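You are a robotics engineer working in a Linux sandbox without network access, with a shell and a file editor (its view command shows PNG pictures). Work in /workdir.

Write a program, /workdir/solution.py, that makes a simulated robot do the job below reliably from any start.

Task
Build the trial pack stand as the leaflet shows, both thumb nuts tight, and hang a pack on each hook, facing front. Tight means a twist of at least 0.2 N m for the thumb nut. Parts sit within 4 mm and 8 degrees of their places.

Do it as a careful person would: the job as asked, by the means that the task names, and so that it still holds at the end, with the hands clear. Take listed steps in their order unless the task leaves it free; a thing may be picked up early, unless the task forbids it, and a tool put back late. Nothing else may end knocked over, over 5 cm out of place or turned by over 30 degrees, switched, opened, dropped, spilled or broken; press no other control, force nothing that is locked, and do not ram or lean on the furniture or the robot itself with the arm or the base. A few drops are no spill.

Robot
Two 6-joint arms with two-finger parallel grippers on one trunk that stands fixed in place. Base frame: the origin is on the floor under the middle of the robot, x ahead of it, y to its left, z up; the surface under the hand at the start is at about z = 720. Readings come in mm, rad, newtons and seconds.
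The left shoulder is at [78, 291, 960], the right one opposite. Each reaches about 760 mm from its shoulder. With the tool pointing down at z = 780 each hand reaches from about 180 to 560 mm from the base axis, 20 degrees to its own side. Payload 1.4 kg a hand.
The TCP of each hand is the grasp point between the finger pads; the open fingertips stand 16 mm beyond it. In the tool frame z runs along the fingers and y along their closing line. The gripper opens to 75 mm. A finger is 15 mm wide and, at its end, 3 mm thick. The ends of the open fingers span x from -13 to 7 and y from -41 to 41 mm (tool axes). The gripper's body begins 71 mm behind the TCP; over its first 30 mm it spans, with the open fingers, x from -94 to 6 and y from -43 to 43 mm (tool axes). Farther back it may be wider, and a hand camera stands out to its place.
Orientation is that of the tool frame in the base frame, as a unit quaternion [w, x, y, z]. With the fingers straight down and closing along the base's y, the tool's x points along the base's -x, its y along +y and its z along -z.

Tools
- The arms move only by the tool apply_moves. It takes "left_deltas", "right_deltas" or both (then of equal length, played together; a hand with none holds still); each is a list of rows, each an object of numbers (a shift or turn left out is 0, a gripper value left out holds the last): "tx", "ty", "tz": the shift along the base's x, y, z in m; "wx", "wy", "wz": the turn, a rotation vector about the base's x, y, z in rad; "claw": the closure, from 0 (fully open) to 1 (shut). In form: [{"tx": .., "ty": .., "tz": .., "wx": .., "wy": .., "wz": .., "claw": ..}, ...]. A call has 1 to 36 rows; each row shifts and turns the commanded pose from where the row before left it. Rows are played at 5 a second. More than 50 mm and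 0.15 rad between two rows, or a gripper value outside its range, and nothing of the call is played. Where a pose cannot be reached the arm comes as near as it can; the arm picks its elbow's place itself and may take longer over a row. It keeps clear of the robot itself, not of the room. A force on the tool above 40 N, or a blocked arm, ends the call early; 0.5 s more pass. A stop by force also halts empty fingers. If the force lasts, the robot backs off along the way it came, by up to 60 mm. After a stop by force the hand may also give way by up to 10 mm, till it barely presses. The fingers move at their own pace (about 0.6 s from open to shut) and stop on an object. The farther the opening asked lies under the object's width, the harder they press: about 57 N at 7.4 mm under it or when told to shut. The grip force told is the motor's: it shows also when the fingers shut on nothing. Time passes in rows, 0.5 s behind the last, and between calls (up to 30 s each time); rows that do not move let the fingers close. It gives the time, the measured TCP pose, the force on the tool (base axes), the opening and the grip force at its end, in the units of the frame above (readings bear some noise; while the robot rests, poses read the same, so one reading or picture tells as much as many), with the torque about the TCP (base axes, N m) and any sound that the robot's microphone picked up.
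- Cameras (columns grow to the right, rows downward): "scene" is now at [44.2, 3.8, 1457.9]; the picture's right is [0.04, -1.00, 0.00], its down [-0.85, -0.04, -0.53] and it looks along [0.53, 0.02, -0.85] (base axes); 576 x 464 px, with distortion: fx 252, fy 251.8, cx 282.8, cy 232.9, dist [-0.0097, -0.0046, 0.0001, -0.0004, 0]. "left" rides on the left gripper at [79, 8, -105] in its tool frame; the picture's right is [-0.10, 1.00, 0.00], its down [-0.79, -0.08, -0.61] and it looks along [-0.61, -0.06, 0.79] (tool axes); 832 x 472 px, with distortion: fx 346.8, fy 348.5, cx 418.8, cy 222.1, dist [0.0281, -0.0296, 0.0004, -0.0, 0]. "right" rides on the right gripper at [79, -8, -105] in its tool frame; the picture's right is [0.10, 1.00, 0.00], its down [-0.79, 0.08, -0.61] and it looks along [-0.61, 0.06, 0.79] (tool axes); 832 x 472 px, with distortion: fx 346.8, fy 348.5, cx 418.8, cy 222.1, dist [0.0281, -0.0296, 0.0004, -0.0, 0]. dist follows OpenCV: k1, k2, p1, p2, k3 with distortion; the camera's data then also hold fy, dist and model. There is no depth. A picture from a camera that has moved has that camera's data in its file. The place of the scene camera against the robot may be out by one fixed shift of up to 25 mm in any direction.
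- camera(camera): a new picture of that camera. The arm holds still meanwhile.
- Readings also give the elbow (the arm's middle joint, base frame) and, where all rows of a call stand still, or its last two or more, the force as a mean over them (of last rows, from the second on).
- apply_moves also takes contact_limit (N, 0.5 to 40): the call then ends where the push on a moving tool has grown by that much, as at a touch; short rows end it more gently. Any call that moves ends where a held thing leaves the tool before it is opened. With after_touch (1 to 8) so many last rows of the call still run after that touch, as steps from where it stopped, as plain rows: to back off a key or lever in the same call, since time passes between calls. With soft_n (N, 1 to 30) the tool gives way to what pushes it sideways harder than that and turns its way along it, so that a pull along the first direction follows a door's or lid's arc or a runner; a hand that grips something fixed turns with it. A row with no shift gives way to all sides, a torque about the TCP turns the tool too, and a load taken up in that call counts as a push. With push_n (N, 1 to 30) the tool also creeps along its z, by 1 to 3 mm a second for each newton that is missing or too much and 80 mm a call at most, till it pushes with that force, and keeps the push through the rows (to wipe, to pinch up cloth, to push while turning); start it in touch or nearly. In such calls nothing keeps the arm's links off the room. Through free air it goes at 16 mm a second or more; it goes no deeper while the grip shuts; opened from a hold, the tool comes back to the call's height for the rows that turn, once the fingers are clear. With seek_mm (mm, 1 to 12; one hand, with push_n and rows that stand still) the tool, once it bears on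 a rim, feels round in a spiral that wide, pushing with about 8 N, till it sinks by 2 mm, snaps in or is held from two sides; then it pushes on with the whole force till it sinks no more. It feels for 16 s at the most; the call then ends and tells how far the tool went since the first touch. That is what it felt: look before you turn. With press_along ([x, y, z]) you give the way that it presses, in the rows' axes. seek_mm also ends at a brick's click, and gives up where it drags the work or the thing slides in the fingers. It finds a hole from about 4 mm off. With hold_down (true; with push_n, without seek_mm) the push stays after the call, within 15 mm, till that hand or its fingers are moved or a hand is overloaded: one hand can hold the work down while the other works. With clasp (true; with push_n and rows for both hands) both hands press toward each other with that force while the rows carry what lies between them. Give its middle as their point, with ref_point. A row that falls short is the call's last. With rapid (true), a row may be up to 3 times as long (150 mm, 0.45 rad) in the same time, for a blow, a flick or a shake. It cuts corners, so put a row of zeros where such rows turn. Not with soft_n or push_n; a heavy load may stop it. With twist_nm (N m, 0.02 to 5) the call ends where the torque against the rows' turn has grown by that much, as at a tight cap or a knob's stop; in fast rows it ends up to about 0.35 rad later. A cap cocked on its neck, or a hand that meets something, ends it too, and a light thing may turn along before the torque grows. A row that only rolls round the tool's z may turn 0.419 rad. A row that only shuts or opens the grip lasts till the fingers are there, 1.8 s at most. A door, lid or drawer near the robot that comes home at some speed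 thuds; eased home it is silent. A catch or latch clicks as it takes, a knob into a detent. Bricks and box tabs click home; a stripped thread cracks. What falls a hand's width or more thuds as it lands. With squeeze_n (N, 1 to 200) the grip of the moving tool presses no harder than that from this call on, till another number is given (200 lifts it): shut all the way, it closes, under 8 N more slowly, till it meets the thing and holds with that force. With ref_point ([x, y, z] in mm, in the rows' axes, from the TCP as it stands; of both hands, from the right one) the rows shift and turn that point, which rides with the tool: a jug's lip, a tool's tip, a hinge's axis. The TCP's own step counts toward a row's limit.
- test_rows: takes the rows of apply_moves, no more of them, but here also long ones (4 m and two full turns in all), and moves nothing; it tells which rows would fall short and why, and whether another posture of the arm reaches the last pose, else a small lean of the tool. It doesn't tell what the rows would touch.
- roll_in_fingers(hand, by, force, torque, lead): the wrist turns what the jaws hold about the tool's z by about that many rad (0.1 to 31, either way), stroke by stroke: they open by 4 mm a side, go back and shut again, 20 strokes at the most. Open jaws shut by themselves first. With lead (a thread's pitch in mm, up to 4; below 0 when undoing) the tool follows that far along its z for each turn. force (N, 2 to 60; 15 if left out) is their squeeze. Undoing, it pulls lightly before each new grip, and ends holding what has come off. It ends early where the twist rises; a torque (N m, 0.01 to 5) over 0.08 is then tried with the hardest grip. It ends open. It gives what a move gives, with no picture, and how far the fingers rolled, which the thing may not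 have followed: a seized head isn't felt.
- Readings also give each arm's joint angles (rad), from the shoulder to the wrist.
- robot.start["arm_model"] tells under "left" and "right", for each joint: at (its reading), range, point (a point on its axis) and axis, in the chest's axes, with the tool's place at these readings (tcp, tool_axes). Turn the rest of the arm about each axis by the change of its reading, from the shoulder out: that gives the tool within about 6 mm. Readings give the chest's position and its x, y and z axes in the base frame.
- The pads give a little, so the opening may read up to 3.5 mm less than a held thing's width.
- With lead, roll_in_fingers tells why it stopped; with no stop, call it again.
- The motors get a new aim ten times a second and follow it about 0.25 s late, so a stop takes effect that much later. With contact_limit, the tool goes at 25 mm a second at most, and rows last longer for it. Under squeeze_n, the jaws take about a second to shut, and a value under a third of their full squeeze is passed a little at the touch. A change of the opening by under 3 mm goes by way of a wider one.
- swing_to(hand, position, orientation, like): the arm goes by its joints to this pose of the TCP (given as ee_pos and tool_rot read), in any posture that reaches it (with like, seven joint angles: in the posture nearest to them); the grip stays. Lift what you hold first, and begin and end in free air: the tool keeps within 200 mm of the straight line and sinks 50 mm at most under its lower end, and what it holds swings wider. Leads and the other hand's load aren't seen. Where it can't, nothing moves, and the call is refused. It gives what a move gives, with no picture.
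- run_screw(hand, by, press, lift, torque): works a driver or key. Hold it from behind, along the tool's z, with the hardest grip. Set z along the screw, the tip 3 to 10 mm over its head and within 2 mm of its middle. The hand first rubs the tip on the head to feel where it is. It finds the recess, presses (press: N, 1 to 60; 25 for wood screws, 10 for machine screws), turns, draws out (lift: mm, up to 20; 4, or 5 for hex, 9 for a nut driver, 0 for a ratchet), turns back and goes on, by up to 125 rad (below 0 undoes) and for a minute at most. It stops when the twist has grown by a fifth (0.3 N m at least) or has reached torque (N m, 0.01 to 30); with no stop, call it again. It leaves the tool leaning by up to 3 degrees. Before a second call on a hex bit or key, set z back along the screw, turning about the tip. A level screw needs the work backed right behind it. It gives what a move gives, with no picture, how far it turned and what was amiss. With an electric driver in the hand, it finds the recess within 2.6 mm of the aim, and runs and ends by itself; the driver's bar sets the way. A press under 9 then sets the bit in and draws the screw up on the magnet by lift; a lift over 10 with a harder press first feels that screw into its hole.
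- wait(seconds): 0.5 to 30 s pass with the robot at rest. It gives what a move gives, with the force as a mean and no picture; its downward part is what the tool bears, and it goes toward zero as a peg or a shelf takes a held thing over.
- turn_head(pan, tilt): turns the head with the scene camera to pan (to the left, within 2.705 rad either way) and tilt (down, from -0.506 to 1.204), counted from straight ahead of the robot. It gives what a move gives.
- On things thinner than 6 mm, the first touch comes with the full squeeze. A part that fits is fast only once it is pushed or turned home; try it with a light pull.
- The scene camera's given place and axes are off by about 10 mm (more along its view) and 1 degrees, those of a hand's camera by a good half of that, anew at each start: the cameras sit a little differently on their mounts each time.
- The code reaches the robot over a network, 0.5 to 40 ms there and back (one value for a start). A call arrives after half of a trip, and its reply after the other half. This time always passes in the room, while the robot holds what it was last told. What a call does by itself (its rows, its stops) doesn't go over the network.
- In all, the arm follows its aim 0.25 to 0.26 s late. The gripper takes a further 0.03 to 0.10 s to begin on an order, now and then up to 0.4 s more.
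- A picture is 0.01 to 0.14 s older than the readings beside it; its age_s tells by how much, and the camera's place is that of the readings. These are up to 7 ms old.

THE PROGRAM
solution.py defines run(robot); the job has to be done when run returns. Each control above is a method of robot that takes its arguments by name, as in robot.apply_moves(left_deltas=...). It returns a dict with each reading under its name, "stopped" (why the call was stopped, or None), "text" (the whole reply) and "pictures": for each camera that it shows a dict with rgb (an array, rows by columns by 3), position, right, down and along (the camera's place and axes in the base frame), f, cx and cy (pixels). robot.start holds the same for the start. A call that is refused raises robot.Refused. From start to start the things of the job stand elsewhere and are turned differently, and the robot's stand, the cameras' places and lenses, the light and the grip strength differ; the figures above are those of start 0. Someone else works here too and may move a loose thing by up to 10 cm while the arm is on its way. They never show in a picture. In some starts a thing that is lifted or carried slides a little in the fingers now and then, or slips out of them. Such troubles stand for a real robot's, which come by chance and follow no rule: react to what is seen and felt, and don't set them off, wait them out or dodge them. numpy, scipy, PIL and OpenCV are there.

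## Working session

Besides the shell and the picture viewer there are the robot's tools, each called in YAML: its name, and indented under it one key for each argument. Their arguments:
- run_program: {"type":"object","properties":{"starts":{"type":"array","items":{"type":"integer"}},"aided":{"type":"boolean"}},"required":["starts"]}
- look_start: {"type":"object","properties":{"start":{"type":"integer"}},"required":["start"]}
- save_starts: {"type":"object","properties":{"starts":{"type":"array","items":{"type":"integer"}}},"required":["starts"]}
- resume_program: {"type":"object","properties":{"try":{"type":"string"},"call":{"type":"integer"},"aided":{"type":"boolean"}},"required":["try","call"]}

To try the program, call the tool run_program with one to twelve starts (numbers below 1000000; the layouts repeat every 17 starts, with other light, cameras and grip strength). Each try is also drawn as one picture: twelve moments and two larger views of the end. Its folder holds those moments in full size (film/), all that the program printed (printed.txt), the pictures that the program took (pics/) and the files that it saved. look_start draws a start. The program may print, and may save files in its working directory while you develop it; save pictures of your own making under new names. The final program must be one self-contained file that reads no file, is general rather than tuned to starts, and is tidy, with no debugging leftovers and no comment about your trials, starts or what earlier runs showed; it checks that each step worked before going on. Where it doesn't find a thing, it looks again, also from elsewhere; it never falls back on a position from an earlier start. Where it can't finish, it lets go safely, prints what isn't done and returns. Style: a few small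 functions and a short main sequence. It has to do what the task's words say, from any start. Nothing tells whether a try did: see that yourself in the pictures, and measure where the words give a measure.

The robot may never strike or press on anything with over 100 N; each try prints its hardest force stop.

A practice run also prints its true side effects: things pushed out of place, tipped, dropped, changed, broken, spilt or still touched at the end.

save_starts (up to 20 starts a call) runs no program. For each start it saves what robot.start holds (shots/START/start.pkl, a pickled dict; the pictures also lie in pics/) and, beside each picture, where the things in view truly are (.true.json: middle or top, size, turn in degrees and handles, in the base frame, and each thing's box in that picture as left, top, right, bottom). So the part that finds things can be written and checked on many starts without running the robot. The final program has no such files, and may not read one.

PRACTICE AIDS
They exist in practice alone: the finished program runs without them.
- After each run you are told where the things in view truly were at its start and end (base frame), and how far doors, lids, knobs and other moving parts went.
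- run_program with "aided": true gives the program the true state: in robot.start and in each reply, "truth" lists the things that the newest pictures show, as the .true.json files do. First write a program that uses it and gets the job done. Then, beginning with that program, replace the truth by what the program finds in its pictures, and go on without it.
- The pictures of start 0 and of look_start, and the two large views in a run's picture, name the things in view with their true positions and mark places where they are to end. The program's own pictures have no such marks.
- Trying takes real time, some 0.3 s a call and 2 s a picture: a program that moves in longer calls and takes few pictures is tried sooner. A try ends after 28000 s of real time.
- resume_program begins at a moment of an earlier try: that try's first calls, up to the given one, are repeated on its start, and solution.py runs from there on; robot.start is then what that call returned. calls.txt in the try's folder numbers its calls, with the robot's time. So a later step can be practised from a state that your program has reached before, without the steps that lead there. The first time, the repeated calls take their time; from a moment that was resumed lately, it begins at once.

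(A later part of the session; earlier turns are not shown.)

```bash
cd /workdir/dev; cat src/k_fit.py
```

```text
# ---------------------------------------------------------------- fitting parts together

SEATS = {**{name: ('base', shift(x, SOCKET_Y, PLATE)) for name, x in zip(POSTS, (-SOCKET_X, SOCKET_X))},
         'bar': ('base', shift(0, SOCKET_Y, PLATE + SHOULDER)),
         **{name: (post, shift(0, 0, SHOULDER + BAR_HEIGHT)) for name, post in zip(NUTS, POSTS)},
         **{name: ('bar', shift(x, 0, BAR_HEIGHT)) for name, x in zip(HOOKS, (-HOOK_PITCH, 0, HOOK_PITCH))},
         **{name: (hook, shift(0, -30, ROD_Z + 3.3 - HOLE_TOP)) for name, hook in zip(PACKS, HOOKS)}}
ENTRIES = {**dict.fromkeys(POSTS + ['bar'], shift(0, 0, 42)), **dict.fromkeys(NUTS, shift(0, 0, 18)),
           **dict.fromkeys(HOOKS, shift(0, 0, 32)), **dict.fromkeys(PACKS, shift(0, -45, 8))}
ASIDE = [(0, 0), (0, 0), (0, 0), (1, 0), (-1, 0), (0, 1), (0, -1), (0, 0), (1, 1), (-1, -1), (1, -1), (-1, 1)]
NUT_OPENING, SNUG, TIGHT = 43, 0.15, 0.27

# A point of a held part, the point of another part that it has to meet, and how the held part leans meanwhile.
Mate = namedtuple('Mate', 'name point target mouth lean', defaults=[EYE])


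def finished(name, base):
    """The pose that a part has in the finished stand."""
    return base if name == 'base' else finished(SEATS[name][0], base) @ SEATS[name][1]


def seated(name):
    return Mate(name, (0, 0, 0), SEATS[name][0], SEATS[name][1][:3, 3])


class Fitter(Hands):
    """Leads a held part into its seat; where there is little play, the other hand's camera watches."""

    def seat(self, name):
        return self.pose(SEATS[name][0]) @ SEATS[name][1]

    def offset(self, name):
        return inv(self.seat(name)) @ self.pose(name)

    def apart(self, mate):
        """Where the held point is against the one it has to meet, in the seat's axes."""
        way = apply(self.pose(mate.name), mate.point) - apply(self.pose(mate.target), mate.mouth)
        return way @ self.seat(mate.name)[:3, :3]

    def doubt(self, mate):
        """The level direction in which a mate is least well known, and the deviation in it."""
        carry = self.pose(mate.name)[:2, :3] @ adjoint(shift(*-np.array(mate.point)))[:3]
        variances, directions = np.linalg.eigh(carry @ self.relative(mate.name, mate.target)[1] @ carry.T)
        return np.r_[directions[:, 1], 0], np.sqrt(variances[1])

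    def present(self, hand):
        """Holds a part before its seat and makes sure that the stand is still where it was."""
        name = self.held(hand)
        self.travel(hand, self.tool_for(hand, self.seat(name) @ shift(*15 * unit(ENTRIES[name][:3, 3])) @ ENTRIES[name]))
        self.check_load(hand)
        if 'base' in self.missed and not self.seen & set(self.family('base')):
            self.sure.discard('base')
            raise Setback('the base is not where it was')

    def bring(self, name):
        hand = self.fetch(name, self.seat(name), ENTRIES[name])
        self.present(hand)
        return hand

    def watch(self, hand, mate):
        """Has the other hand look at a mate from the side, across the direction that is least well known."""
        witness, home = OTHER[hand], self.tool_for(hand, self.seat(mate.name))
        before, in_vain = np.inf, []
        for tries_left in reversed(range(5)):
            point, (axis, deviation) = apply(self.pose(mate.target), mate.mouth), self.doubt(mate)
            if self.watched == mate[:4] and not (0.7 < deviation < 0.85 * before and tries_left > 1):
                break
            before = deviation if self.watched else np.inf
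            self.allow_slide(hand, *((0.05, 0.15) if self.watched else (2.5, 1.5)), 6)
            seen = self.peer(witness, point, lambda rays: 3 * abs(rays[:, 2] + 0.4) + 5 * (rays @ axis) ** 2 + alike(rays, in_vain),
                             backs=(50, 80, 120, 170, 220, 270), avoid=[home, home @ shift(0, 0, -STANDOFF)])
            if seen is None:
                break
            self.watched = mate[:4] if seen & {mate.target, 'base'} else None
            if not self.watched:
                in_vain.append(unit(point - self.pose(witness + ' camera')[:3, 3]))
                if len(in_vain) > 1 or not tries_left:
                    self.sure.discard('base')
                    raise Setback(f'the seat of the {mate.name} is not to be seen')
            elif mate.name not in seen:
                self.check_load(hand)
        if self.meets_other_arm(hand, [self.miss(hand, home)]):
            self.withdraw(witness, 40)

    def glance(self, hand, askew=0.1, both=True):
        """Takes in a picture from the watching hand, if there is one, and one from the holding hand."""
        name = self.held(hand)
        stand = [name, *(self.family('base') if name in HOOKS + PACKS else ['base', 'bar', *POSTS])]
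        self.allow_slide(hand, askew, 3 * askew, 2)
        seen = self.look(OTHER[hand] if self.watched else hand, stand)
        if name not in seen and not self.check_load(hand) and name not in self.look(OTHER[hand], stand):
            raise Setback(f'the {name} cannot be made out in the hand')
        if name in seen and both and self.watched:
            self.look(hand, stand)

    def steer(self, hand, mate, way, gain, **options):
        """Moves the held point by a way in the seat's axes, and turns the part about it if it is well out of line."""
        seat, point = self.seat(mate.name), apply(self.pose(mate.name), mate.point)
        askew = between(self.pose(mate.name), seat @ mate.lean)[3:]
        askew *= gain * max(0, 1 - 0.6 * DEG / norm(askew))
        goal = shift(*point + seat[:3, :3] @ way) @ twist(np.r_[0, 0, 0, askew]) @ shift(*-point) @ self.pose(hand)
        self.insist(self.play(hand, [self.miss(hand, goal)], **options))

    def lead(self, hand, mate, place, tolerance=1.0):
        """Takes the held point to a place against the other one."""
        for gain in (0.9, 0.7, 0.7, 0.7):
            if norm(place - self.apart(mate)) > tolerance:
                self.steer(hand, mate, gain * (place - self.apart(mate)), gain, pace=8)

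    def sink(self, hand, mate, height, aside=(0, 0), gain=0.5, press=7.0):
        """Lowers the held point to a height in even steps, which keep the joints' friction steady.
        Ends early when the hand trails its command by press mm; gives how far it trails."""
        behind = 0.0
        while (apart := self.apart(mate))[2] > height + 1.5 and behind < press:
            self.steer(hand, mate, np.r_[gain * (aside - apart[:2]), -3.5], gain)
            behind += 3.5 + self.apart(mate)[2] - apart[2]
        return max(0, behind)

    def engage(self, hand, mate, lift=18.0, depth=3.5, alone=0):
        """Gets the held point past the mouth. If it bears on a rim instead, the hand lifts it and tries again.
        So many tries are made alone before the other hand comes to watch. Gives how far the hand trails."""
        for attempt, aside in enumerate(ASIDE):
            if attempt >= alone:
                self.watch(hand, mate)
            self.sink(hand, mate, 6, aside, gain=0.7, press=20)
            self.glance(hand)
            behind = self.sink(hand, mate, -3.5 - depth, aside)
            self.glance(hand, 0.4, both=False)
            if self.apart(mate)[2] < -depth:
                return behind
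            if mate.target in POSTS:
                self.loosen(mate.target, spread(0, 0, 0, 0.5, 0.5, 0))
            self.steer(hand, mate, (*aside, lift + behind) - self.apart(mate), 1, pace=8)
            self.glance(hand, 0.3)
        raise Setback(f'the {mate.name} does not go into its seat')

    def release(self, hand, play):
        """Lets a part go in its seat, where it has some play, and checks that it stays there."""
        name, witness = self.held(hand), self.watched and OTHER[hand]
        self.place(name, SEATS[name][0], self.seat(name), play, self.seat(name))
        self.let_go(hand, self.grips[hand])
        self.watched = None
        if name not in self.look(hand) | (self.look(witness) if witness else set()) and not self.examine(name):
            self.lose(name)
            raise Setback(f'the {name} has not stayed in its seat')

    def fit_post(self, name):
        hand = self.bring(name)
        self.engage(hand, seated(name)._replace(mouth=(*SEATS[name][1][:2, 3], SOCKET_TOP)))
        self.sink(hand, seated(name), 3)
        self.release(hand, spread(0.4, 0.4, 3, 0.7, 0.7, 1.5))

    def fit_bar(self, name):
        """Sets one eye over its stud, then the other."""
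        hand = self.bring(name)
        eyes = [Mate(name, (x, 0, 0), post, (0, 0, STUD_TOP)) for x, post in zip((-SOCKET_X, SOCKET_X), POSTS)]
        eyes.sort(key=lambda eye: -norm(apply(self.frames[name].local, eye.point)))
        for _ in range(4):
            waiting = [eye for eye in eyes if self.apart(eye)[2] > -2.5]
            if waiting:
                lean = ry(np.sign(waiting[0].point[0]) * (4 if waiting == eyes else -3))
                self.engage(hand, waiting[0]._replace(lean=lean), 18 if waiting == eyes else 8)
        self.sink(hand, seated(name), 2, gain=0.7)
        self.glance(hand)
        self.release(hand, spread(2, 2, 3, 1.5, 1, 1))

    def sweep(self, hand, name, *tools):
        """For some tool poses in the frame of a nut's seat, joint angles that take them clockwise round the stud."""
        seat = finished(name, self.pose('base'))
        angles = np.array([[self.angles_for(hand, seat @ rz(yaw) @ tool) for yaw in range(0, 360, 8)] for tool in tools])
        angles = angles[:, np.argsort(angles[0, :, 5])]
        within = ((leeway(angles) > 0.08) & (angles[..., 2] > ELBOW_BEND + 17 * DEG)).all(0)
        runs = np.flatnonzero(np.diff(np.r_[0, within, 0])).reshape(-1, 2)
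        if np.ptp(runs, axis=1).max(initial=0) < 6:
            raise Setback(f'the {name} cannot be turned where the base stands')
        return angles[:, slice(*max(runs, key=np.ptp))]

    def roll(self, hand, path, **options):
        """Runs through the part of a sweep that lies ahead of the wrist."""
        ahead = (path[:, 5] - self.joints(hand).angles[5]) * (path[-1, 5] - path[0, 5]) > 0
        return self.follow(hand, path[ahead] if ahead.any() else path[-1:], **options)

    def start_nut(self, name):
        """Sets a nut on its stud and gives it its first turn before letting go."""
        hand = self.fetch(name, self.seat(name), ENTRIES[name])
        before_seat = shift(0, 0, 15) @ ENTRIES[name] @ inv(self.frames[name].local)
        start = self.joints(hand).true_pose(self.sweep(hand, name, before_seat)[0, 1])
        self.swap(name, rz(flat(inv(start @ self.frames[name].local) @ self.seat(name))[2]))
        self.present(hand)
        behind = self.engage(hand, seated(name)._replace(mouth=(0, 0, STUD_TOP)), 12, 1.2)
        self.watched = None
        self.park(OTHER[hand])
        self.roll(hand, self.sweep(hand, name, shift(0, 0, 5) @ inv(self.frames[name].local))[0], twist_nm=SNUG)
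        self.place(name, SEATS[name][0], self.seat(name) @ shift(0, 0, 5.5), spread(0.3, 0.3, 1.5, 1, 1, 1))
        self.play(hand, [[0, 0, behind, 0, 0, 0]])

    def reach_nut(self, hand, name):
        """Gets a hand to a nut that is already on its stud."""
        if not self.examine(name):
            self.lose(name)
            raise Setback(f'the {name} has come off')
        self.park(OTHER[hand])
        sweep = self.sweep(hand, name, aimed_at((0, 0, 55), 0, 0))[0]
        self.travel(hand, self.joints(hand).true_pose(sweep[sweep[:, 2].argmax()]), NUT_OPENING)
        self.look(hand)

    def regrip_nut(self, hand, name):
        """Lets a nut go, turns back above it and grips it anew. Gives the sweep for the next stroke."""
        over = lambda height: aimed_at((0, 0, np.clip(self.offset(name)[2, 3], 0, 6) + height), 0, 0)
        self.jaws(hand, NUT_OPENING)
        self.insist(self.roll(hand, self.sweep(hand, name, over(30))[0, ::-1]))
        self.loosen(name, spread(0, 0, 0.7, 0, 0, 0))
        self.look(hand)
        path = self.sweep(hand, name, over(20.5), over(30))[0]
        self.glide(hand, self.joints(hand).true_pose(path[0]), tolerance=1.8, rounds=3)
        self.jaws(hand, 0, squeeze_n=200)
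        if abs(self.openings[hand] - 26) > 3:
            raise Setback(f'the fingers did not close on the {name} as they should')
        return path

    def twist_read(self, hand):
        return self.reply[hand + '_wrist_torque'][2]

    def twist_on(self, hand, wanted):
        """Turns on in small steps until the wrist's torque reads as wanted; gives the highest reading."""
        highest = 0.0
        for _ in range(14):
            if highest < wanted:
                self.play(hand, [[0, 0, 0, 0, 0, -2.5 * DEG]])
                highest = max(highest, self.twist_read(hand))
        return highest

    def fit_nut(self, name):
        """Turns a nut down stroke by stroke till it stops the hand, then measures the twist that it takes."""
        hand, stopped, turned, twist_borne, friction = NUT_HANDS[name], None, 0.0, 0.0, [0.12]
        if self.frames[name].parent == SEATS[name][0]:
            self.reach_nut(hand, name)
        else:
            self.start_nut(name)
        while turned < 20 * np.pi:
            path, idle = self.regrip_nut(hand, name), np.median(friction)
            if stopped and (twist_borne := self.twist_on(hand, idle + TIGHT + 0.07) - idle) > TIGHT:
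                break
            stopped = self.roll(hand, path, twist_nm=SNUG) or self.twist_read(hand) > idle + SNUG
            friction += [] if stopped else [self.twist_read(hand)]
            turned += np.ptp(path[:, 5])
        self.jaws(hand, NUT_OPENING)
        self.withdraw(hand, 40)
        self.look(hand)
        if twist_borne <= TIGHT or self.offset(name)[2, 3] > 2.5:
            raise Setback(f'the {name} has not come tight')
        print(f'The {name} is tight: it bears {twist_borne:.2f} N m.')
        self.tight.add(name)

    def fit_hook(self, name):
        """Sets a hook over the bar and pushes it down between its stops."""
        hand = self.bring(name)
        self.engage(hand, seated(name)._replace(point=(0, 0, -19)), alone=2)
        self.sink(hand, seated(name), -8, press=10)
        self.glance(hand, 0.4)
        self.release(hand, spread(1.5, 0.3, 1.5, 2, 2, 1))

    def fit_pack(self, name):
        """Leads the hole in a pack's tab over the raised tip of the rod and on to the rod's middle."""
        hand, hole = self.bring(name), Mate(name, (0, 0, 80), SEATS[name][0], ROD_TIP)
        for place in ((0, -14, 0), (0, -6, 0), (0, 4, -1.5), (0, 13, -5)):
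            self.lead(hand, hole, place)
            self.glance(hand, 0.3)
        if self.apart(hole)[1] < 7:
            raise Setback(f'the rod has missed the hole of the {name}')
        self.lead(hand, seated(name), (0, 0, 4), 1.5)
        self.lead(hand, seated(name), (0, 0, 0.5), 1.5)
        self.glance(hand, 0.3)
        self.release(hand, spread(1.5, 4, 1, 4, 3, 4))
```

```bash
cd /workdir/dev; cat src/i_plan.py src/j_hands.py
```

```text
# ---------------------------------------------------------------- planning

HOP, STANDOFF = 6.0, 65.0
NUT_REACH, ROD_ROOM, SOCKET_REACH, TRAIL = 420.0, 370.0, 560.0, 260.0
SHOULDERS = np.array([60 + 300j, 60 - 300j])
NUT_HANDS = dict(zip(NUTS, SIDE))


def vacancy(things):
    """A map of how far each place is from the footprints of some things."""
    mask = np.ones(GRID.shape[:2], np.uint8)
    for shape, pose in things:
        cv2.fillConvexPoly(mask, cv2.convexHull(cells(apply(pose, shape.corners))[:, ::-1].copy()), 0)
    return depth_in(mask)


def cheapest_way(costs, goals, direct):
    """costs holds a row for the start, some for goals and the rest for places between, and a column for each grip.
    Gives the total and the hops as (from, grip, to)."""
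    rows = np.arange(len(costs))
    onward, layers, ways = np.where((rows > 0) & (rows <= goals), 0, np.inf), [], []
    for hops in range(3):
        ends = (costs + onward[:, None]).argmin(0)
        totals = costs + (costs + onward[:, None]).min(0)
        layers.insert(0, (totals.argmin(1), ends))
        place, way = 0, []
        for grips, ends in layers:
            way.append((place, grips[place], ends[grips[place]]))
            place = way[-1][2]
        ways += [(totals[0].min(), way)] if direct or hops else []
        onward = np.where(rows > goals, totals.min(1) + HOP, np.inf)
    return min(ways, key=lambda entry: entry[0])


def awkwardness(places):
    """How badly the base, at each place (x, y, yaw), stands for turning its nuts and for hanging its packs."""
    studs = carried(places, np.array([-1, 1]) * SOCKET_X + 1j * SOCKET_Y)
    tips = carried(places, np.array([-1, 1]) * HOOK_PITCH + 1j * (SOCKET_Y + ROD_TIP[1]))
    return ((((places[..., 2] + 270) % 360 - 180) / 25) ** 2 + (np.maximum(0, (ROD_ROOM - tips.real) / 15) ** 2).sum(-1)
            + (np.maximum(0, (abs(studs - SHOULDERS) - NUT_REACH) / 12) ** 2).sum(-1))


def trail(places, side, goals):
    """The places that the base passes when one socket is drawn straight to a point: it follows like a trailer."""
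    arm = complex(side * SOCKET_X, SOCKET_Y)
    lever = np.exp(1j * places[:, 2:] * DEG) * arm
    socket = places[:, :1] + 1j * places[:, 1:2] + lever
    pull = (goals[:, None] - socket) * np.linspace(0, 1, 11)[1:] + 1e-6
    askew = np.angle(lever / pull)
    swing = 2 * np.arctan(np.tan(askew / 2) * np.exp(-abs(pull) / TRAIL)) - askew
    centre = socket + pull - lever * np.exp(1j * swing)
    return np.stack([centre.real, centre.imag, places[:, 2:] + swing / DEG], -1)


def carried(places, points):
    """Where points of the base are at some places; points are complex numbers."""
    return places[..., :1] + 1j * places[..., 1:2] + np.exp(1j * places[..., 2:] * DEG) * points


def flat(pose):
    return np.array([pose[0, 3], pose[1, 3], np.arctan2(pose[1, 0], pose[0, 0]) / DEG])


def on_table(place):
    return shift(place[0], place[1], TABLE) @ rz(place[2])


class Planner(Eyes):
    """Chooses hands, grips, places to put things aside and the way of the base."""

    def resting_places(self, name, keep_clear):
        kind = KINDS[name]
        free = np.minimum(self.floor + 5, vacancy(self.obstacles(name, *SIDE) + keep_clear))
        spots = CHANCE.permutation(GRID[(free > 25) & (GRID[..., 0] < 580) & (np.abs(GRID[..., 1] - 80) < 400)])[:5000]
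        places = (shift(*spot) @ rz(CHANCE.uniform(0, 360)) @ kind.rests[0] for spot in spots)
        return list(islice((place for place in places if on_map(free, apply(place, kind.shape.dots)).min() > 20), 250))

    def grip_costs(self, grips, places, entry=shift(0, 0, 45), standoff=STANDOFF):
        """For each place the cost of each grip with the left hand, then with the right."""
        tools = places[:, None] @ np.array([grip.pose for grip in grips])
        lowest = (tools[..., 2, :3] @ gripper_shape(round(grips[0].opening)).corners.T).min(-1) + tools[..., 2, 3]
        costs = np.where(lowest > TABLE + 1.5, [grip.cost / 2 for grip in grips], np.inf)
        stages = (tools, tools @ shift(0, 0, -standoff), entry @ tools)
        return np.hstack([costs + np.max([self.strain(hand, stage) for stage in stages], 0) for hand in SIDE])

    def tightness(self, name, hand, grip, place, obstacles):
        """A cost that grows as the open hand or its arm comes near other things on the way to a grip."""
        bodies, own = [(gripper_shape(round(grip.opening)), EYE)], KINDS[name].shape
        room = min(9, self.arm_room(hand, self.angles_for(hand, place @ grip.pose), obstacles) - 5)
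        for back in (0, 20, 40, STANDOFF):
            tool = place @ grip.pose @ shift(0, 0, -back)
            room = self.clearance(bodies, tool, obstacles, room, table=False)
            if room < 1.5 or gap(bodies[0][0], tool, own, place, 2) < 1.5:
                return np.inf
        return (9 - room) / 3

    def plan(self, name, goals, entry, keep_clear=None):
        """The first hop of the cheapest way for a part to one of its goals, which it enters from the pose entry.
        With keep_clear the part is only put aside. Gives the hand, the grip, the pose and whether that is a goal."""
        grips, obstacles = KINDS[name].grips, self.obstacles(name, *SIDE)
        places = np.array([self.pose(name), *goals, *self.resting_places(name, keep_clear or [])])
        costs = self.grip_costs(grips, places) + self.whims(2 * len(grips))
        checked = np.zeros(costs.shape, bool)
        costs[1:len(goals) + 1] = self.grip_costs(grips, np.array(goals), entry, 25) + [
            0 if grip.fits and NUT_HANDS.get(name, hand) == hand else np.inf for hand in SIDE for grip in grips]
        if self.frames[name].parent in SIDE:
            nearest = min(grips, key=lambda grip: size(untwist(self.frames[name].local @ grip.pose)))
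            costs[0] = [0 if grip is nearest and self.held(hand) == name else np.inf for hand in SIDE for grip in grips]
            checked[0] = True
        for _ in range(1500):
            total, way = cheapest_way(costs, len(goals), keep_clear is None)
            fresh = [(row, column) for start, column, end in way for row in (start, end) if not checked[row, column]]
            if total == np.inf:
                break
            row, column = fresh[0] if fresh else way[0][:2]
            hand, grip = list(SIDE)[column // len(grips)], grips[column % len(grips)]
            if not fresh:
                return hand, grip, places[way[0][2]], way[0][2] <= len(goals)
            if row == 0 or row > len(goals):
                costs[row, column] += self.tightness(name, hand, grip, places[row], obstacles + (keep_clear or []) * bool(row))
            elif keep_clear is None:
                costs[row, column] += sum(self.tightness(name, hand, grip, place, obstacles) for place in (places[row], entry @ places[row]))
            checked[row, column] = True
            costs += 0.02 * ~checked
        raise Setback(f'there is no way to take the {name} to its place')

    def base_way(self):
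        """Strokes, each a socket's side and places (x, y, yaw), that drag the base to where the job is within reach."""
        start, riders = flat(self.pose('base')), self.family('base') + self.family('holder')
        fixed = np.minimum(np.minimum(self.room, self.floor + 20), vacancy([(HOLDER.shape, self.pose('holder'))]))
        rim = BASE.shape.dots[BASE.shape.dots[:, 2] == FEET][::3, :2] @ [1, 1j]
        loose = {name: apply(self.pose(name), KINDS[name].shape.dots[::len(KINDS[name].shape.dots) // 8])[:, :2] @ [1, 1j]
                 for name in self.parts if name not in riders}

        def ways(sides, plans):
            strokes = [np.broadcast_to(start, (len(plans), 1, 3))]
            for side, goals in zip(sides, (plans @ [1, 1j]).T):
                strokes.append(trail(strokes[-1][:, -1], side, goals))
            return np.stack(strokes[1:], 1)

        def costs(sides, way):
            points = carried(way, rim)
            room = on_map(fixed, np.stack([points.real, points.imag], -1)).min(3)
            cost = (np.maximum(0, 22 - room) ** 2).mean((1, 2)) / 25 + (np.maximum(0, 25 - room[:, -1, -1]) / 10) ** 2
            sockets = carried(way, (sides * SOCKET_X + 1j * SOCKET_Y)[:, None, None])
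            lengths = abs(sockets[:, :, -1, 0] - sockets[:, :, 0, 0])
            strain = np.maximum(0, np.maximum(abs(sockets - SHOULDERS).min(3) - SOCKET_REACH, 260 - sockets[..., 0].real))
            cost += (lengths / 400 + np.minimum(1, lengths / 30) * (0.5 + (strain.max(2) / 40) ** 2)).sum(1)
            for name, dots in loose.items():
                local = (dots - carried(way, 0)) * np.exp(-1j * way[..., 2:] * DEG)
                apart = np.maximum(abs(local.real) - 140, abs(local.imag) - 60).min((1, 2, 3))
                cost += np.clip((28 - apart) / 10, 0, 1) * (3 if name in HOOKS else 0.8)
            return cost + awkwardness(way[:, -1, -1])

        found = []
        for count, first, _ in product((1, 2, 3, 4, 5), (-1, 1), range(3)):
            sides = first * (-1) ** np.arange(count)
            mean = np.c_[np.full(count, 440.0), 30 - sides * SOCKET_X]
            deviation = np.where(np.arange(count) < count - 2, 140.0, 50)[:, None]
            for size_ in [400] + [80] * 4 * count:
                plans = CHANCE.normal(mean, deviation, (size_, count, 2))
                elite = plans[np.argsort(costs(sides, ways(sides, plans)))[:10]]
                mean, deviation = elite.mean(0), 0.3 * deviation + 0.7 * elite.std(0)
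            way = ways(sides, elite[:1])
            found.append((costs(sides, way)[0] + self.whims(1)[0] / 2, list(zip(sides, way[0]))))
        return min(found, key=lambda entry: entry[0])[1]

    def socket_grip(self, side, way):
        """The hand and the grip on a socket that drag the base farthest along a way, and the number of places."""
        grips = [grip for grip in BASE.grips if grip.pose[0, 3] * side > 0]
        places = np.array([self.pose('base')] + [on_table(place) for place in way])
        obstacles, best = self.obstacles('base', *SIDE), (-9, None, None, 0)
        costs = self.grip_costs(grips, places) + self.whims(2 * len(grips))
        reaches = np.cumprod(costs < np.inf, 0).sum(0) - 1
        merits = 2 * reaches - np.where(np.arange(len(places))[:, None] <= reaches, costs, 0).max(0)
        for column in np.argsort(-merits):
            hand, grip, merit = list(SIDE)[column // len(grips)], grips[column % len(grips)], merits[column]
            if merit <= best[0]:
                break
            merit -= self.tightness('base', hand, grip, places[0], obstacles + self.riders('base'))
            bodies, count = [(gripper_shape(round(grip.opening)), EYE)], 0
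            for tool in places[1:reaches[column] + 1] @ grip.pose if merit > best[0] else ():
                if self.clearance(bodies, tool, obstacles, self.arm_room(hand, self.angles_for(hand, tool), obstacles), False) < 8:
                    break
                count += 1
            if count and merit - 2 * (reaches[column] - count) > best[0]:
                best = (merit - 2 * (reaches[column] - count), hand, grip, count)
        if not best[3]:
            raise Setback('the base cannot be gripped')
        return best[1:]

    def riders(self, name):
        return [(KINDS[part].shape, self.pose(part)) for part in self.family(name)[1:]]


# ---------------------------------------------------------------- taking and leaving things

class Hands(Planner):
    """Takes parts up, carries them and lets them go."""

    def grasp(self, name, hand, grip):
        """Shuts a hand on a part, looking twice on the way."""
        self.park(OTHER[hand])
        self.travel(hand, self.pose(name) @ grip.pose @ shift(0, 0, -STANDOFF), grip.opening)
        for back in (27, 0):
            if name not in self.look(hand):
                self.sure -= set(self.family(name) + [self.frames[name].parent])
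                self.withdraw(hand, 40 - back)
                raise Setback(f'the {name} is not where it was')
            self.glide(hand, self.pose(name) @ grip.pose @ shift(0, 0, -back), tolerance=0.8 + back / 20, contact_limit=22)
        self.jaws(hand, 0, squeeze_n=KINDS[name].squeeze)
        if not -4.5 < self.openings[hand] - grip.width < 1.5:
            self.loosen(name, SHIFTED)
            self.sure.discard(name)
            self.let_go(hand, grip)
            raise Setback(f'the fingers did not close on the {name} as they should')

    def pick_up(self, name, hand, grip):
        self.grasp(name, hand, grip)
        pads = self.pose(hand) @ grip.centre
        askew = untwist(inv(pads) @ self.pose(name) @ grip.pose @ grip.centre)
        pose = pads @ twist(askew * [1, 0, 1, 0, 1, 0]) @ inv(grip.pose @ grip.centre)
        self.place(name, hand, pose, spread(1.2, 0.3, 1.2, 0.7, 2, 0.7), pads)
        self.grips[hand] = grip
        self.glide(hand, shift(0, 0, 45) @ self.pose(hand), leg=16, rounds=0)
        self.check_load(hand)

    def allow_slide(self, hand, shifted, turned, sunk):
        """Allows for a part having shifted, turned and sunk between the pads, by some mm and degrees."""
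        name, pads = self.held(hand), self.pose(hand) @ self.grips[hand].centre
        down = sunk * np.r_[pads[2, :3] * [1, 0, 1], 0, 0, 0]
        self.loosen(name, spread(shifted, shifted / 10, shifted, turned / 10, turned, turned / 10) + np.outer(down, down), pads)

    def check_load(self, hand):
        """Looks at a part in the hand; tells whether it could be made out."""
        name = self.held(hand)
        if self.openings[hand] < self.grips[hand].width - 4.5:
            self.lose(name)
            raise Setback(f'the {name} has slipped out of the hand')
        for amount in (1, 2, 3):
            self.allow_slide(hand, amount, 3 * amount, 6 * amount)
            if name in self.look(hand):
                return True
        return False

    def lose(self, name):
        """Takes a part to have fallen down."""
        self.place(name, 'table', shift(*self.pose(name)[:2, 3], TABLE) @ KINDS[name].rests[0], SHIFTED)
        self.sure.discard(name)
        self.faced.discard(name)

    def tool_for(self, hand, pose):
        """Where a hand has to be for the part in it to be at a pose."""
        return pose @ inv(self.frames[self.held(hand)].local)

    def withdraw(self, hand, distance):
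        """Draws a hand back along its fingers, as far as the arm's reach allows."""
        while distance > 15 and leeway(inverse(hand, self.reading(hand) @ shift(0, 0, -distance))) < 0:
            distance -= 5
        self.play(hand, [np.r_[-distance * self.pose(hand)[:3, 2], 0, 0, 0]], pace=15)

    def let_go(self, hand, grip):
        self.jaws(hand, grip.opening, squeeze_n=200)
        self.withdraw(hand, STANDOFF)

    def set_down(self, hand, place):
        name = self.held(hand)
        self.travel(hand, self.tool_for(hand, shift(0, 0, 40) @ place))
        self.check_load(hand)
        resting = self.tool_for(hand, place)
        self.glide(hand, shift(0, 0, 4) @ resting, tolerance=1.2)
        self.play(hand, [[0, 0, -5.5, 0, 0, 0]], pace=3)
        self.place(name, 'table', place, spread(3, 3, 0.3, 0.2, 0.2, 3))
        self.let_go(hand, self.grips[hand])
        if name not in self.look(hand):
            self.sure.discard(name)
            raise Setback(f'the {name} is not where it was put')

    def unload(self, hand):
        """Puts what a hand holds down wherever there is room."""
        name = self.held(hand)
        places = sorted(self.resting_places(name, []), key=lambda place: float(self.strain(hand, self.tool_for(hand, place))))
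        for place in places[:30]:
            if self.tightness(name, hand, self.grips[hand], place, self.obstacles(hand)) < np.inf:
                with suppress(Blocked):
                    return self.set_down(hand, place)

    def take(self, name, goals, entry, keep_clear=None):
        """Has a part in a hand for the next hop of its way. Gives the hand, the hop's end and whether that is a goal."""
        if name not in map(self.held, SIDE):
            self.find(name)
            self.pick_up(name, *self.plan(name, goals, entry, keep_clear)[:2])
        hand, _, place, last = self.plan(name, goals, entry, keep_clear or ([] if self.unread(name) else None))
        self.park(OTHER[hand])
        return hand, place, last

    def fetch(self, name, seat, entry):
        """Takes a part so that it can be fitted at its seat, putting it down and taking it anew if need be."""
        for _ in range(4):
            hand, place, last = self.take(name, [seat @ twin for twin in KINDS[name].twins], seat @ entry @ inv(seat))
            if last:
                self.swap(name, inv(place) @ seat)
                return hand
            self.set_down(hand, place)
        raise Setback(f'the {name} cannot be gripped as it has to be')

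    def put_aside(self, name, goals, keep_clear):
        self.set_down(*self.take(name, goals, EYE, keep_clear)[:2])

    def drag_base(self, side, way):
        """Drags the base along a way by one socket, watching how it twists between the fingers.
        Tells whether it has come out as planned."""
        near = lambda place, limit: abs(np.diff(carried(np.array([flat(self.pose('base')), place]), np.array([-140, 140])), axis=0)).max() < limit
        while len(way) and not near(way[-1], 8):
            hand, grip, count = self.socket_grip(side, way)
            self.grasp('base', hand, grip)
            offset = inv(on_table(flat(self.pose('base')))) @ self.pose(hand)
            led = lambda: on_table(flat(self.pose(hand) @ inv(offset)))
            for place in [*way[:count][::-1][::2][::-1], way[count - 1]]:
                lag = inv(led()) @ on_table(flat(self.pose('base')))
                stopped = self.play(hand, [self.miss(hand, on_table(place) @ offset)], pace=12)
                self.place('base', 'table', led() @ lag, spread(2, 2, 0.5, 0.3, 0.3, 4), shift(*self.pose(hand)[:3, 3]))
                if stopped or 'base' not in self.look(hand) or self.openings[hand] > grip.width + 2.5:
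                    break
            self.loosen('base', spread(5, 5, 0.3, 0.2, 0.2, 3))
            self.let_go(hand, grip)
            self.sure.discard('base')
            self.find('base')
            if not near(way[count - 1], 25):
                return False
            way = way[count:]
        return True
```

```bash
cd /workdir/dev; cat src/g_arms.py src/h_look.py
```

```text
# ---------------------------------------------------------------- moving the arms

OTHER = {'left': 'right', 'right': 'left'}
WOBBLE = spread(0.8, 0.8, 0.8, 0.25, 0.25, 0.25)
JOINT_REACH = np.array([400, 450, 350, 240, 170, 120])
LEEWAY = 0.05
TUCKED = np.array([0, -0.3, 1.9, 1.35, 0, 0])


def read_angles(reply, hand):
    angles = np.delete(reply[hand + '_joint angles'], 2) - [0, 0, 0, 0, np.pi / 2, 0]
    pose = forward(hand, angles * np.where([1, 0, 0, 0, 1, 1], -SIDE[hand], 1))
    pose[:3, 3] = reply[hand + '_ee_pos']
    return inverse(hand, pose)


def aimed_at(point, yaw, pitch, back=0.0):
    """The pose of a tool that points at a point from some way back."""
    return shift(*point) @ rz(yaw) @ ry(-pitch) @ DOWN @ shift(0, 0, -back)


def size(step, lever=100.0):
    return np.hypot(norm(step[:3]), lever * norm(step[3:]))


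def row(step):
    return dict(zip(('tx', 'ty', 'tz', 'wx', 'wy', 'wz'), map(float, np.r_[step[:3] / 1000, step[3:]])))


def line(corners, pace):
    """Joint angles along straight lines through some corners, about pace mm apart."""
    path = []
    for start, end in zip(corners, corners[1:]):
        count = int(np.ceil(norm((end - start) * JOINT_REACH) / pace))
        path += list(np.linspace(start, end, count + 1)[1:])
    return path


def roundabout(start, end, free):
    """A path of free joint angles, found by growing trees from both ends and then cutting corners; or None."""
    trees = [[start]], [[end]]
    for round_ in range(150):
        aim, tips = CHANCE.normal(start + CHANCE.uniform() * (end - start) - [0, 0.2, 0, 0, 0, 0], 0.35), [None, None]
        for side in (round_ % 2, 1 - round_ % 2):
            branch = min(trees[side], key=lambda branch: norm((branch[-1] - aim) * JOINT_REACH))
            for angles in takewhile(free, line([branch[-1], aim], 28)):
                trees[side].append(branch := branch + [angles])
            aim, tips[side] = branch[-1], branch
        if np.allclose(tips[0][-1], tips[1][-1]):
            path = tips[0] + tips[1][-2::-1] if len(tips[1]) > 1 else tips[0]
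            for _ in range(25):
                first, last = np.sort(CHANCE.choice(len(path), 2, replace=False))
                if all(map(free, CHANCE.permutation(cut := line([path[first], path[last]], 28)))):
                    path[first + 1:last + 1] = cut
            return path[1:]


class Arms(World):
    """Moves the arms between the things on the table. Poses given to it are true ones, not read ones."""

    def __init__(self, robot):
        super().__init__()
        self.robot, self.reply, self.setbacks = robot, robot.start, 0
        for hand in SIDE:
            self.add(hand + ' joints', Joints(hand, read_angles(self.reply, hand)), Joints.PRIOR)
            self.add(hand, Frame(hand + ' joints', EYE), WOBBLE)
            self.openings[hand] = self.reply[hand + '_width']

    def joints(self, hand):
        return self.frames[hand + ' joints']

    def reading(self, hand):
        return forward(hand, self.joints(hand).angles)

    def angles_for(self, hand, tool):
        return self.joints(hand).reading_for(tool @ inv(self.frames[hand].local))

    def strain(self, hand, tools):
        """A cost that grows toward the joints' limits and as the arm is stretched, which makes it unsteady."""
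        angles = self.joints(hand).reading_for(tools)
        slack, bend = leeway(angles), np.clip(angles[..., 2] - ELBOW_BEND, 0.1, np.pi / 2)
        return np.where(slack > LEEWAY, 0.1 / np.maximum(slack, LEEWAY) + 2 / np.sin(bend) - 2, np.inf)

    def whims(self, count):
        """Random costs that vary the choices when a step is tried again."""
        return CHANCE.uniform(0, min(2, 0.7 * self.setbacks), count)

    def held(self, hand):
        return next((part for part in self.parts if self.frames[part].parent == hand), None)

    def read(self, reply):
        self.reply = reply
        for hand in SIDE:
            joints, angles = self.joints(hand), read_angles(reply, hand)
            kept = np.exp(-norm((angles - joints.angles) * JOINT_REACH) / 200)
            joints.angles, self.openings[hand] = angles, reply[hand + '_width']
            joints.correct(0)
            self.fade(hand, kept, WOBBLE)
        return reply['stopped']

    def play(self, hand, steps, opening=None, pace=45.0, **options):
        """Shifts and turns the commanded pose step by step; the fingers move at the end. Tells why it was stopped."""
        rows = []
        for step in np.array(steps, float):
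            count = int(max(norm(step[:3]) / pace, norm(step[3:]) / 0.145)) + 1
            rows += [row(step / count)] * count
        if opening is not None:
            rows[-3:] = [{**each, 'claw': 1 - opening / 75} for each in rows[-3:]]
        for first in range(0, len(rows), 36):
            if self.read(self.robot.apply_moves(**{hand + '_deltas': rows[first:first + 36]}, **options)):
                return self.reply['stopped']

    def meets_other_arm(self, hand, steps):
        return 'meet the other arm' in self.robot.test_rows(**{hand + '_deltas': [row(step) for step in steps]})['text']

    def steps(self, hand, path):
        poses = [self.reading(hand)] + [forward(hand, angles) for angles in path]
        return [between(*pair) for pair in zip(poses, poses[1:])]

    def follow(self, hand, path, **options):
        """Runs through some joint angles."""
        return self.play(hand, self.steps(hand, path), **options)

    def miss(self, hand, goal):
        return between(self.reading(hand), forward(hand, self.angles_for(hand, goal)))

    def glide(self, hand, goal, leg=20.0, tolerance=0.8, rounds=5, **options):
        """Goes straight to a pose, making up for friction and sag by the readings after each leg."""
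        start = self.pose(hand)
        way = between(start, goal)
        for part in np.linspace(0, 1, int(size(way) / leg) + 2)[1:]:
            if part < 1 or size(way) > tolerance:
                self.insist(self.play(hand, [self.miss(hand, stepped(start, part * way))], **options))
        for _ in range(rounds):
            if size(self.miss(hand, goal)) < tolerance:
                break
            self.insist(self.play(hand, [0.7 * self.miss(hand, goal)], **options))
        return size(self.miss(hand, goal))

    @staticmethod
    def insist(stopped):
        if stopped:
            raise Setback(f'the arm was stopped: {stopped}')

    def jaws(self, hand, opening, **options):
        self.play(hand, np.zeros((2, 6)), opening, **options)

    def bodies(self, hand, opening=None):
        """What moves with a hand: shapes and their poses in the tool's frame."""
        back = inv(self.pose(hand))
        return ([(gripper_shape(round(max(opening or 0, self.openings[hand]))), EYE)]
                + [(KINDS[name].shape, back @ self.pose(name)) for name in self.family(hand)[1:]])

    def obstacles(self, *skip):
        """The shapes and poses of all things but these and what rides on them."""
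        skip = [name for thing in skip for name in self.family(thing)]
        return ([(KINDS[name].shape, self.pose(name)) for name in self.parts if name not in skip] + [(DECK, EYE)]
                + [(gripper_shape(round(self.openings[hand])), self.pose(hand)) for hand in SIDE if hand not in skip])

    def headroom(self, points):
        """How far points are from things that are not parts. Those are taken to be tall, and taller toward their middle."""
        room = on_map(self.room, points)
        return np.maximum(room, (points[:, 2] - TABLE - 100 + 1.5 * np.minimum(room, 0)) / 1.5)

    def clearance(self, bodies, tool, obstacles, limit=30.0, table=True):
        for shape, offset in bodies:
            dots = apply(tool @ offset, shape.dots)
            limit = min(limit, dots[:, 2].min() - TABLE if table else limit, self.headroom(dots).min())
            for other, where in obstacles:
                limit = gap(shape, tool @ offset, other, where, limit) if limit > 0 else limit
        return limit

    def arm_room(self, hand, angles, obstacles, others=()):
        """The clearance of an arm above its hand from things, and of all of it from the other arm at some angles."""
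        balls, radii, arm = limbs(hand, angles), BALLS[:, 4], BALLS[:, 0] < 3
        limit = min(40, (self.headroom(balls) - 0.7 * radii)[arm].min())
        for other in others:
            limit = min(limit, (norm(balls[:, None] - limbs(OTHER[hand], other), axis=2) - radii[:, None] - radii).min() - 5)
        for shape, pose in obstacles:
            limit = shape.distance(apply(inv(pose), balls[arm]), limit, radii[arm])
        return limit

    def room_at(self, hand, angles, bodies, obstacles, others=()):
        """The clearance of a whole arm at some angles."""
        limit = self.arm_room(hand, angles, obstacles, [self.joints(OTHER[hand]).angles, *others])
        return self.clearance(bodies, self.joints(hand).true_pose(angles), obstacles, limit)

    def route(self, hand, end, opening):
        """Joint angles that lead to the end clear of all things: directly, over a raised way or round about."""
        start, bodies, obstacles = self.joints(hand).angles, self.bodies(hand, opening), self.obstacles(hand)
        clear = lambda angles: self.room_at(hand, angles, bodies, obstacles)
        tucked = lambda angles, share: angles + share * (TUCKED - angles) * [0, 1, 1, 1, 0, 0]
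        ends = [(angles, clear(angles) - 3) for angles in (start, end)]

        def raised(angles, height):
            higher = inverse(hand, shift(0, 0, height) @ forward(hand, angles))
            return higher if leeway(higher) > LEEWAY else angles - [0, height / 400, 0, 0, 0, 0]

        def safe(angles, margin):
            needed = min(margin, *(room + 0.15 * norm((angles - near) * JOINT_REACH) for near, room in ends))
            return leeway(angles) > min(0, leeway(start)) and clear(angles) >= needed

        ways = [[]] + [[raised(start, up), raised(end, down)] for up, down in
                       sorted(product((0, 50, 110, 180), repeat=2), key=sum)[1:]]
        ways += [[tucked(raised(start, up), share), tucked(raised(end, up), share)] for share, up in product((0.5, 1), (0, 60))]
        for margin in (38, 22, 10):
            for way in ways:
                path = line([start, *way, end], 28)
                if all(safe(angles, margin) for angles in CHANCE.permutation(path)):
                    return path
            if margin < 30 and (path := roundabout(start, end, lambda angles: safe(angles, margin))):
                return path
        raise Blocked('there is no free way for the arm')

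    def travel(self, hand, goal, opening=None):
        """Goes to a pose in free air."""
        end = self.angles_for(hand, goal)
        if leeway(end) < 0:
            raise Blocked('a pose is out of reach')
        load = self.held(hand)
        path = self.route(hand, end, opening) or [end]
        if self.meets_other_arm(hand, self.steps(hand, path[::-1][::1 + len(path) // 20][::-1])):
            raise Blocked('the other arm is in the way')
        self.insist(self.follow(hand, path if load else path[::-1][::2][::-1], opening=opening))
        if size(self.miss(hand, goal)) > 40:
            raise Setback('the arm fell short')

    def give_way(self, hand):
        """Takes a hand away from the other arm if it has got close to it."""
        bodies, obstacles = self.bodies(hand), self.obstacles(hand)
        room = lambda way: self.room_at(hand, inverse(hand, shift(*way) @ self.reading(hand)), bodies, obstacles)
        if self.arm_room(hand, self.joints(hand).angles, [], [self.joints(OTHER[hand]).angles]) < 25:
            way = max(20 * unit(np.array(list(product((-1, 0, 1), repeat=3)))), key=lambda way: room(way) + room(2 * way))
            self.play(hand, [np.r_[2 * way, 0, 0, 0]], pace=15)

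    def park(self, *hands):
        for hand in hands:
            goal = shift(60, 300 * SIDE[hand]) @ rz(70 * SIDE[hand]) @ aimed_at((220, 0, 1000), 0, 5)
            if size(self.miss(hand, goal)) > 50:
                self.travel(hand, goal)


# ---------------------------------------------------------------- looking for things

SWEEP = [(330, 0), (250, 230), (420, -160), (450, 260), (250, -200), (550, 0), (260, 430), (220, 30), (560, 400), (560, -250)]


def alike(rays, sights):
    """A cost for lines of sight that are much like some earlier ones."""
    return sum(4 * np.maximum(0, rays @ sight - 0.6) for sight in sights)


class Eyes(Arms):
    """Takes pictures from where they tell the most, and finds the parts in them."""

    def __init__(self, robot):
        super().__init__(robot)
        self.view, self.scene, self.mistakes = None, None, []
        self.sure, self.faced, self.seen, self.missed = set(), set(), set(), set()

    def picture(self, camera):
        self.view = View(self.robot.camera(camera=camera)['pictures'][camera], camera + ' camera' * (camera in SIDE))
        return self.view

    def calibrate(self, hand):
        """Finds how a camera sits on its hand from the outline of the fingers."""
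        view = self.picture(hand)
        self.add(view.camera, Frame(hand, inv(self.reading(hand)) @ view.told), spread(5, 5, 5, 0.6, 0.6, 0.6))
        for point in SWEEP[:5]:
            fit, noise = self.fitted(view, hand)
            if fit and fit.score > 0.74:
                return self.absorb(hand, view.camera, fit, noise)
            self.travel(hand, aimed_at((point[0], 250 * SIDE[hand], 980), 0, 10))
            view = self.picture(hand)
        raise Setback('the fingers cannot be made out')

    def look(self, hand, only=KINDS):
        """Takes in a picture from a hand and gives the parts that it shows where they were expected."""
        view = self.picture(hand)
        away = {name: norm(apply(self.relative(name, view.camera)[0], KINDS[name].shape.middle)) for name in self.parts}
        scores = self.observe_all(view, [name for name in away if name in only and away[name] < 400 + KINDS[name].shape.radius])
        self.seen = {name for name, score in scores.items() if (score or 0) >= SEEN}
        self.missed = {name for name, score in scores.items() if score is not None} - self.seen
        for name in self.seen:
            if scores[name] > GOOD - 0.04 and away[name] < 320 + KINDS[name].shape.radius:
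                self.sure.add(name)
                if self.unread(name) and self.read_label(view, name):
                    self.faced.add(name)
        return self.seen

    def unread(self, name):
        return name in PACKS and name not in self.faced

    def read_label(self, view, name):
        """A pack's front bears its name at mid height, its back a bar code low down. Turns the model to match."""
        pose = self.relative(name, view.camera)[0]
        eye = inv(pose)[:3, 3]
        side = EYE if eye[1] < 0 else rz(180)
        points = apply(pose @ side, [(x, -10.1, z) for z in (17.5, 38.5) for x in range(-12, 13, 2)])
        hidden = any(shape.hides(back[:3, 3], apply(back, points), grown).any() for shape, back, grown in self.screens(view, [name]))
        if hidden or abs(eye[1]) < 0.35 * norm(eye) or not view.inside(points).all():
            return False
        low, middle = view.lookup(view.image, view.project(points)).reshape(2, -1).mean(1)
        if max(low, middle) < 1.15 * min(low, middle):
            return False
        if (middle < low) != (eye[1] < 0):
            self.swap(name, rz(180))
        return True

    def viewpoints(self, hand, point, dislike, backs=(90, 150, 220), avoid=()):
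        """Free poses from which a hand's camera sees a point. dislike rates the lines of sight; avoid lists
        poses that the other hand is going to take."""
        choices = np.array(list(product(range(-165, 180, 15), (-15, 0, 15, 30, 45, 60), backs)))
        tools = np.array([aimed_at(point, *choice) @ shift(0.42 * choice[2] - 35) for choice in choices])
        angles, eyes = self.joints(hand).reading_for(tools), (tools @ self.frames[hand + ' camera'].local)[:, :3, 3]
        costs = (dislike(unit(point - eyes)) + choices[:, 2] / 250 + 0.4 * self.strain(hand, tools) + 0.6 * angles[:, 4] ** 4
                 + norm((angles - self.joints(hand).angles) * JOINT_REACH, axis=1) / 1000 + self.whims(len(tools)))
        bodies, obstacles = self.bodies(hand, 75), self.obstacles(hand)
        later = [(gripper_shape(round(self.openings[OTHER[hand]]) + 20), pose) for pose in avoid]
        others = [self.angles_for(OTHER[hand], pose) for pose in avoid]
        for index in np.argsort(costs)[:np.isfinite(costs).sum()]:
            ray = np.array([eyes[index], point + 28 * unit(eyes[index] - point)])
            if (not any(shape.hides(apply(inv(pose), ray[0]), apply(inv(pose), ray[1:]))[0] for shape, pose in obstacles)
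                    and self.room_at(hand, angles[index], bodies, obstacles + later, others) > 20):
                yield tools[index]

    def peer(self, hand, point, dislike=lambda sights: 2 * abs(sights[:, 2] + 0.8), **options):
        """Looks at a point from the best viewpoint that can be got to. Gives what is seen, or None."""
        for tool in islice(self.viewpoints(hand, np.array(point, float), dislike, **options), 3):
            with suppress(Blocked):
                self.travel(hand, tool, 75)
                return self.look(hand)

    def free_hands(self, point):
        return [hand for hand in sorted(SIDE, key=lambda hand: -SIDE[hand] * point[1]) if not self.held(hand)]

    def examine(self, name):
        """Looks at a part closely, from two sides if need be. Tells whether it is there."""
        shape, sights = KINDS[name].shape, []
        self.sure.discard(name)
        for _ in range(3):
            pose = self.pose(name)
            point = apply(pose, shape.middle)
            face = pose[:3, 1] * (name in PACKS)
            dislike = lambda rays: 2 * abs(rays[:, 2] + 0.75) - 3 * abs(rays @ face) + alike(rays, sights)
            for hand in self.free_hands(point):
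                self.park(OTHER[hand])
                seen = self.peer(hand, point, dislike, backs=(150, 210) if shape.radius > 100 else (90, 150, 220))
                if seen is not None:
                    sights.append(unit(point - self.pose(hand + ' camera')[:3, 3]))
                    break
            if name in self.sure and not self.unread(name) or not sights or name not in (seen or ()) and len(sights) > 1:
                break
        return name in self.sure

    def spot(self, view, name, near=None):
        """Takes a part to be where a picture shows it best."""
        found = []
        for _, pose in self.candidates(view, name, near):
            self.place(name, 'table', pose, spread(80, 80, 0.3, 0.2, 0.2, 30))
            fit = self.fitted(view, name, window(name))[0]
            found.append((fit.score if fit else 0, pose))
        self.forget(name)
        found = [(score, pose) for score, pose in found if not any(
            name == other and norm(pose[:3, 3] - place) < 15 for other, place in self.mistakes)]
        return bool(found) and self.adopt(view, name, max(found, key=lambda entry: entry[0])[1])

    def searches(self, last):
        """Pictures to search in, each with the circle to search: around the last known place, then everywhere."""
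        if last is not None and self.free_hands(last):
            hand = self.free_hands(last)[0]
            if self.peer(hand, (*last[:2], TABLE), backs=(200, 260)) is not None:
                yield self.view, (*last[:2], 140)
        self.park(*SIDE)
        scene = self.picture('scene')
        yield from [(scene, None)] * 2
        for point in sorted(SWEEP, key=lambda point: 0 if last is None else norm(last[:2] - point)):
            for hand in self.free_hands(point)[:1]:
                self.park(OTHER[hand])
                if self.peer(hand, (*point, TABLE), backs=(150, 200)) is not None:
                    yield self.view, (*point, 170)

    def locate(self, name):
        """Finds a part that is not where it was thought to be, or has not been seen yet."""
        last = self.pose(name)[:3, 3] if name in self.parts else None
        self.forget(name)
        self.sure.discard(name)
        self.faced.discard(name)
        self.mistakes = []
        for view, near in self.searches(last):
            if self.spot(view, name, near):
                if self.examine(name):
                    return
                self.mistakes.append((name, self.pose(name)[:3, 3]))
                self.forget(name)
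        raise Setback(f'the {name} cannot be found')

    def find(self, name):
        """Makes sure that a part has been seen from close by."""
        if (name not in self.sure or self.unread(name)) and not (name in self.parts and self.examine(name)):
            self.locate(name)

    def survey(self):
        """Finds the parts from the head, then checks them, and with them the arms, from the hands."""
        for hand in SIDE:
            self.calibrate(hand)
        self.park(*SIDE)
        self.read(self.robot.turn_head(pan=0.0, tilt=1.05))
        self.scene = self.picture('scene')
        self.put('scene', None, self.scene.told, spread(14, 14, 16, 1, 1, 1))
        self.spot(self.scene, 'base')
        if self.spot(self.scene, 'holder'):
            self.fill_holder()
        self.map_room(self.scene)
        for name in ['bar'] + NUTS + PACKS:
            self.spot(self.scene, name)
        for hand, yaw in product(SIDE, (20, 60)):
            self.park(OTHER[hand])
            sight = apply(rz(-yaw * SIDE[hand]), (0.65, 0, -0.75))
            self.peer(hand, self.pose('base')[:3, 3] if 'base' in self.parts else (450, 0, TABLE),
                      lambda rays: -8 * rays @ sight, backs=(150, 210))
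        self.map_room(self.scene)

    def take_stock(self):
        """Has every part seen from close by, and gives each hand the nut on its own side."""
        self.find('holder')
        if POSTS[0] not in self.frames:
            self.fill_holder()
        for name in ['base'] + POSTS + HOOKS + ['bar'] + NUTS + PACKS:
            self.find(name)
        self.map_room(self.scene)
        if self.pose(NUTS[0])[1, 3] < self.pose(NUTS[1])[1, 3]:
            for table in (self.frames, self.slots):
                table[NUTS[0]], table[NUTS[1]] = table[NUTS[1]], table[NUTS[0]]

    def fill_holder(self):
        for name, seat in IN_HOLDER.items():
            self.place(name, 'holder', self.pose('holder') @ seat, spread(1.5, 0.7, 0.4, 1, 1, 2))
```

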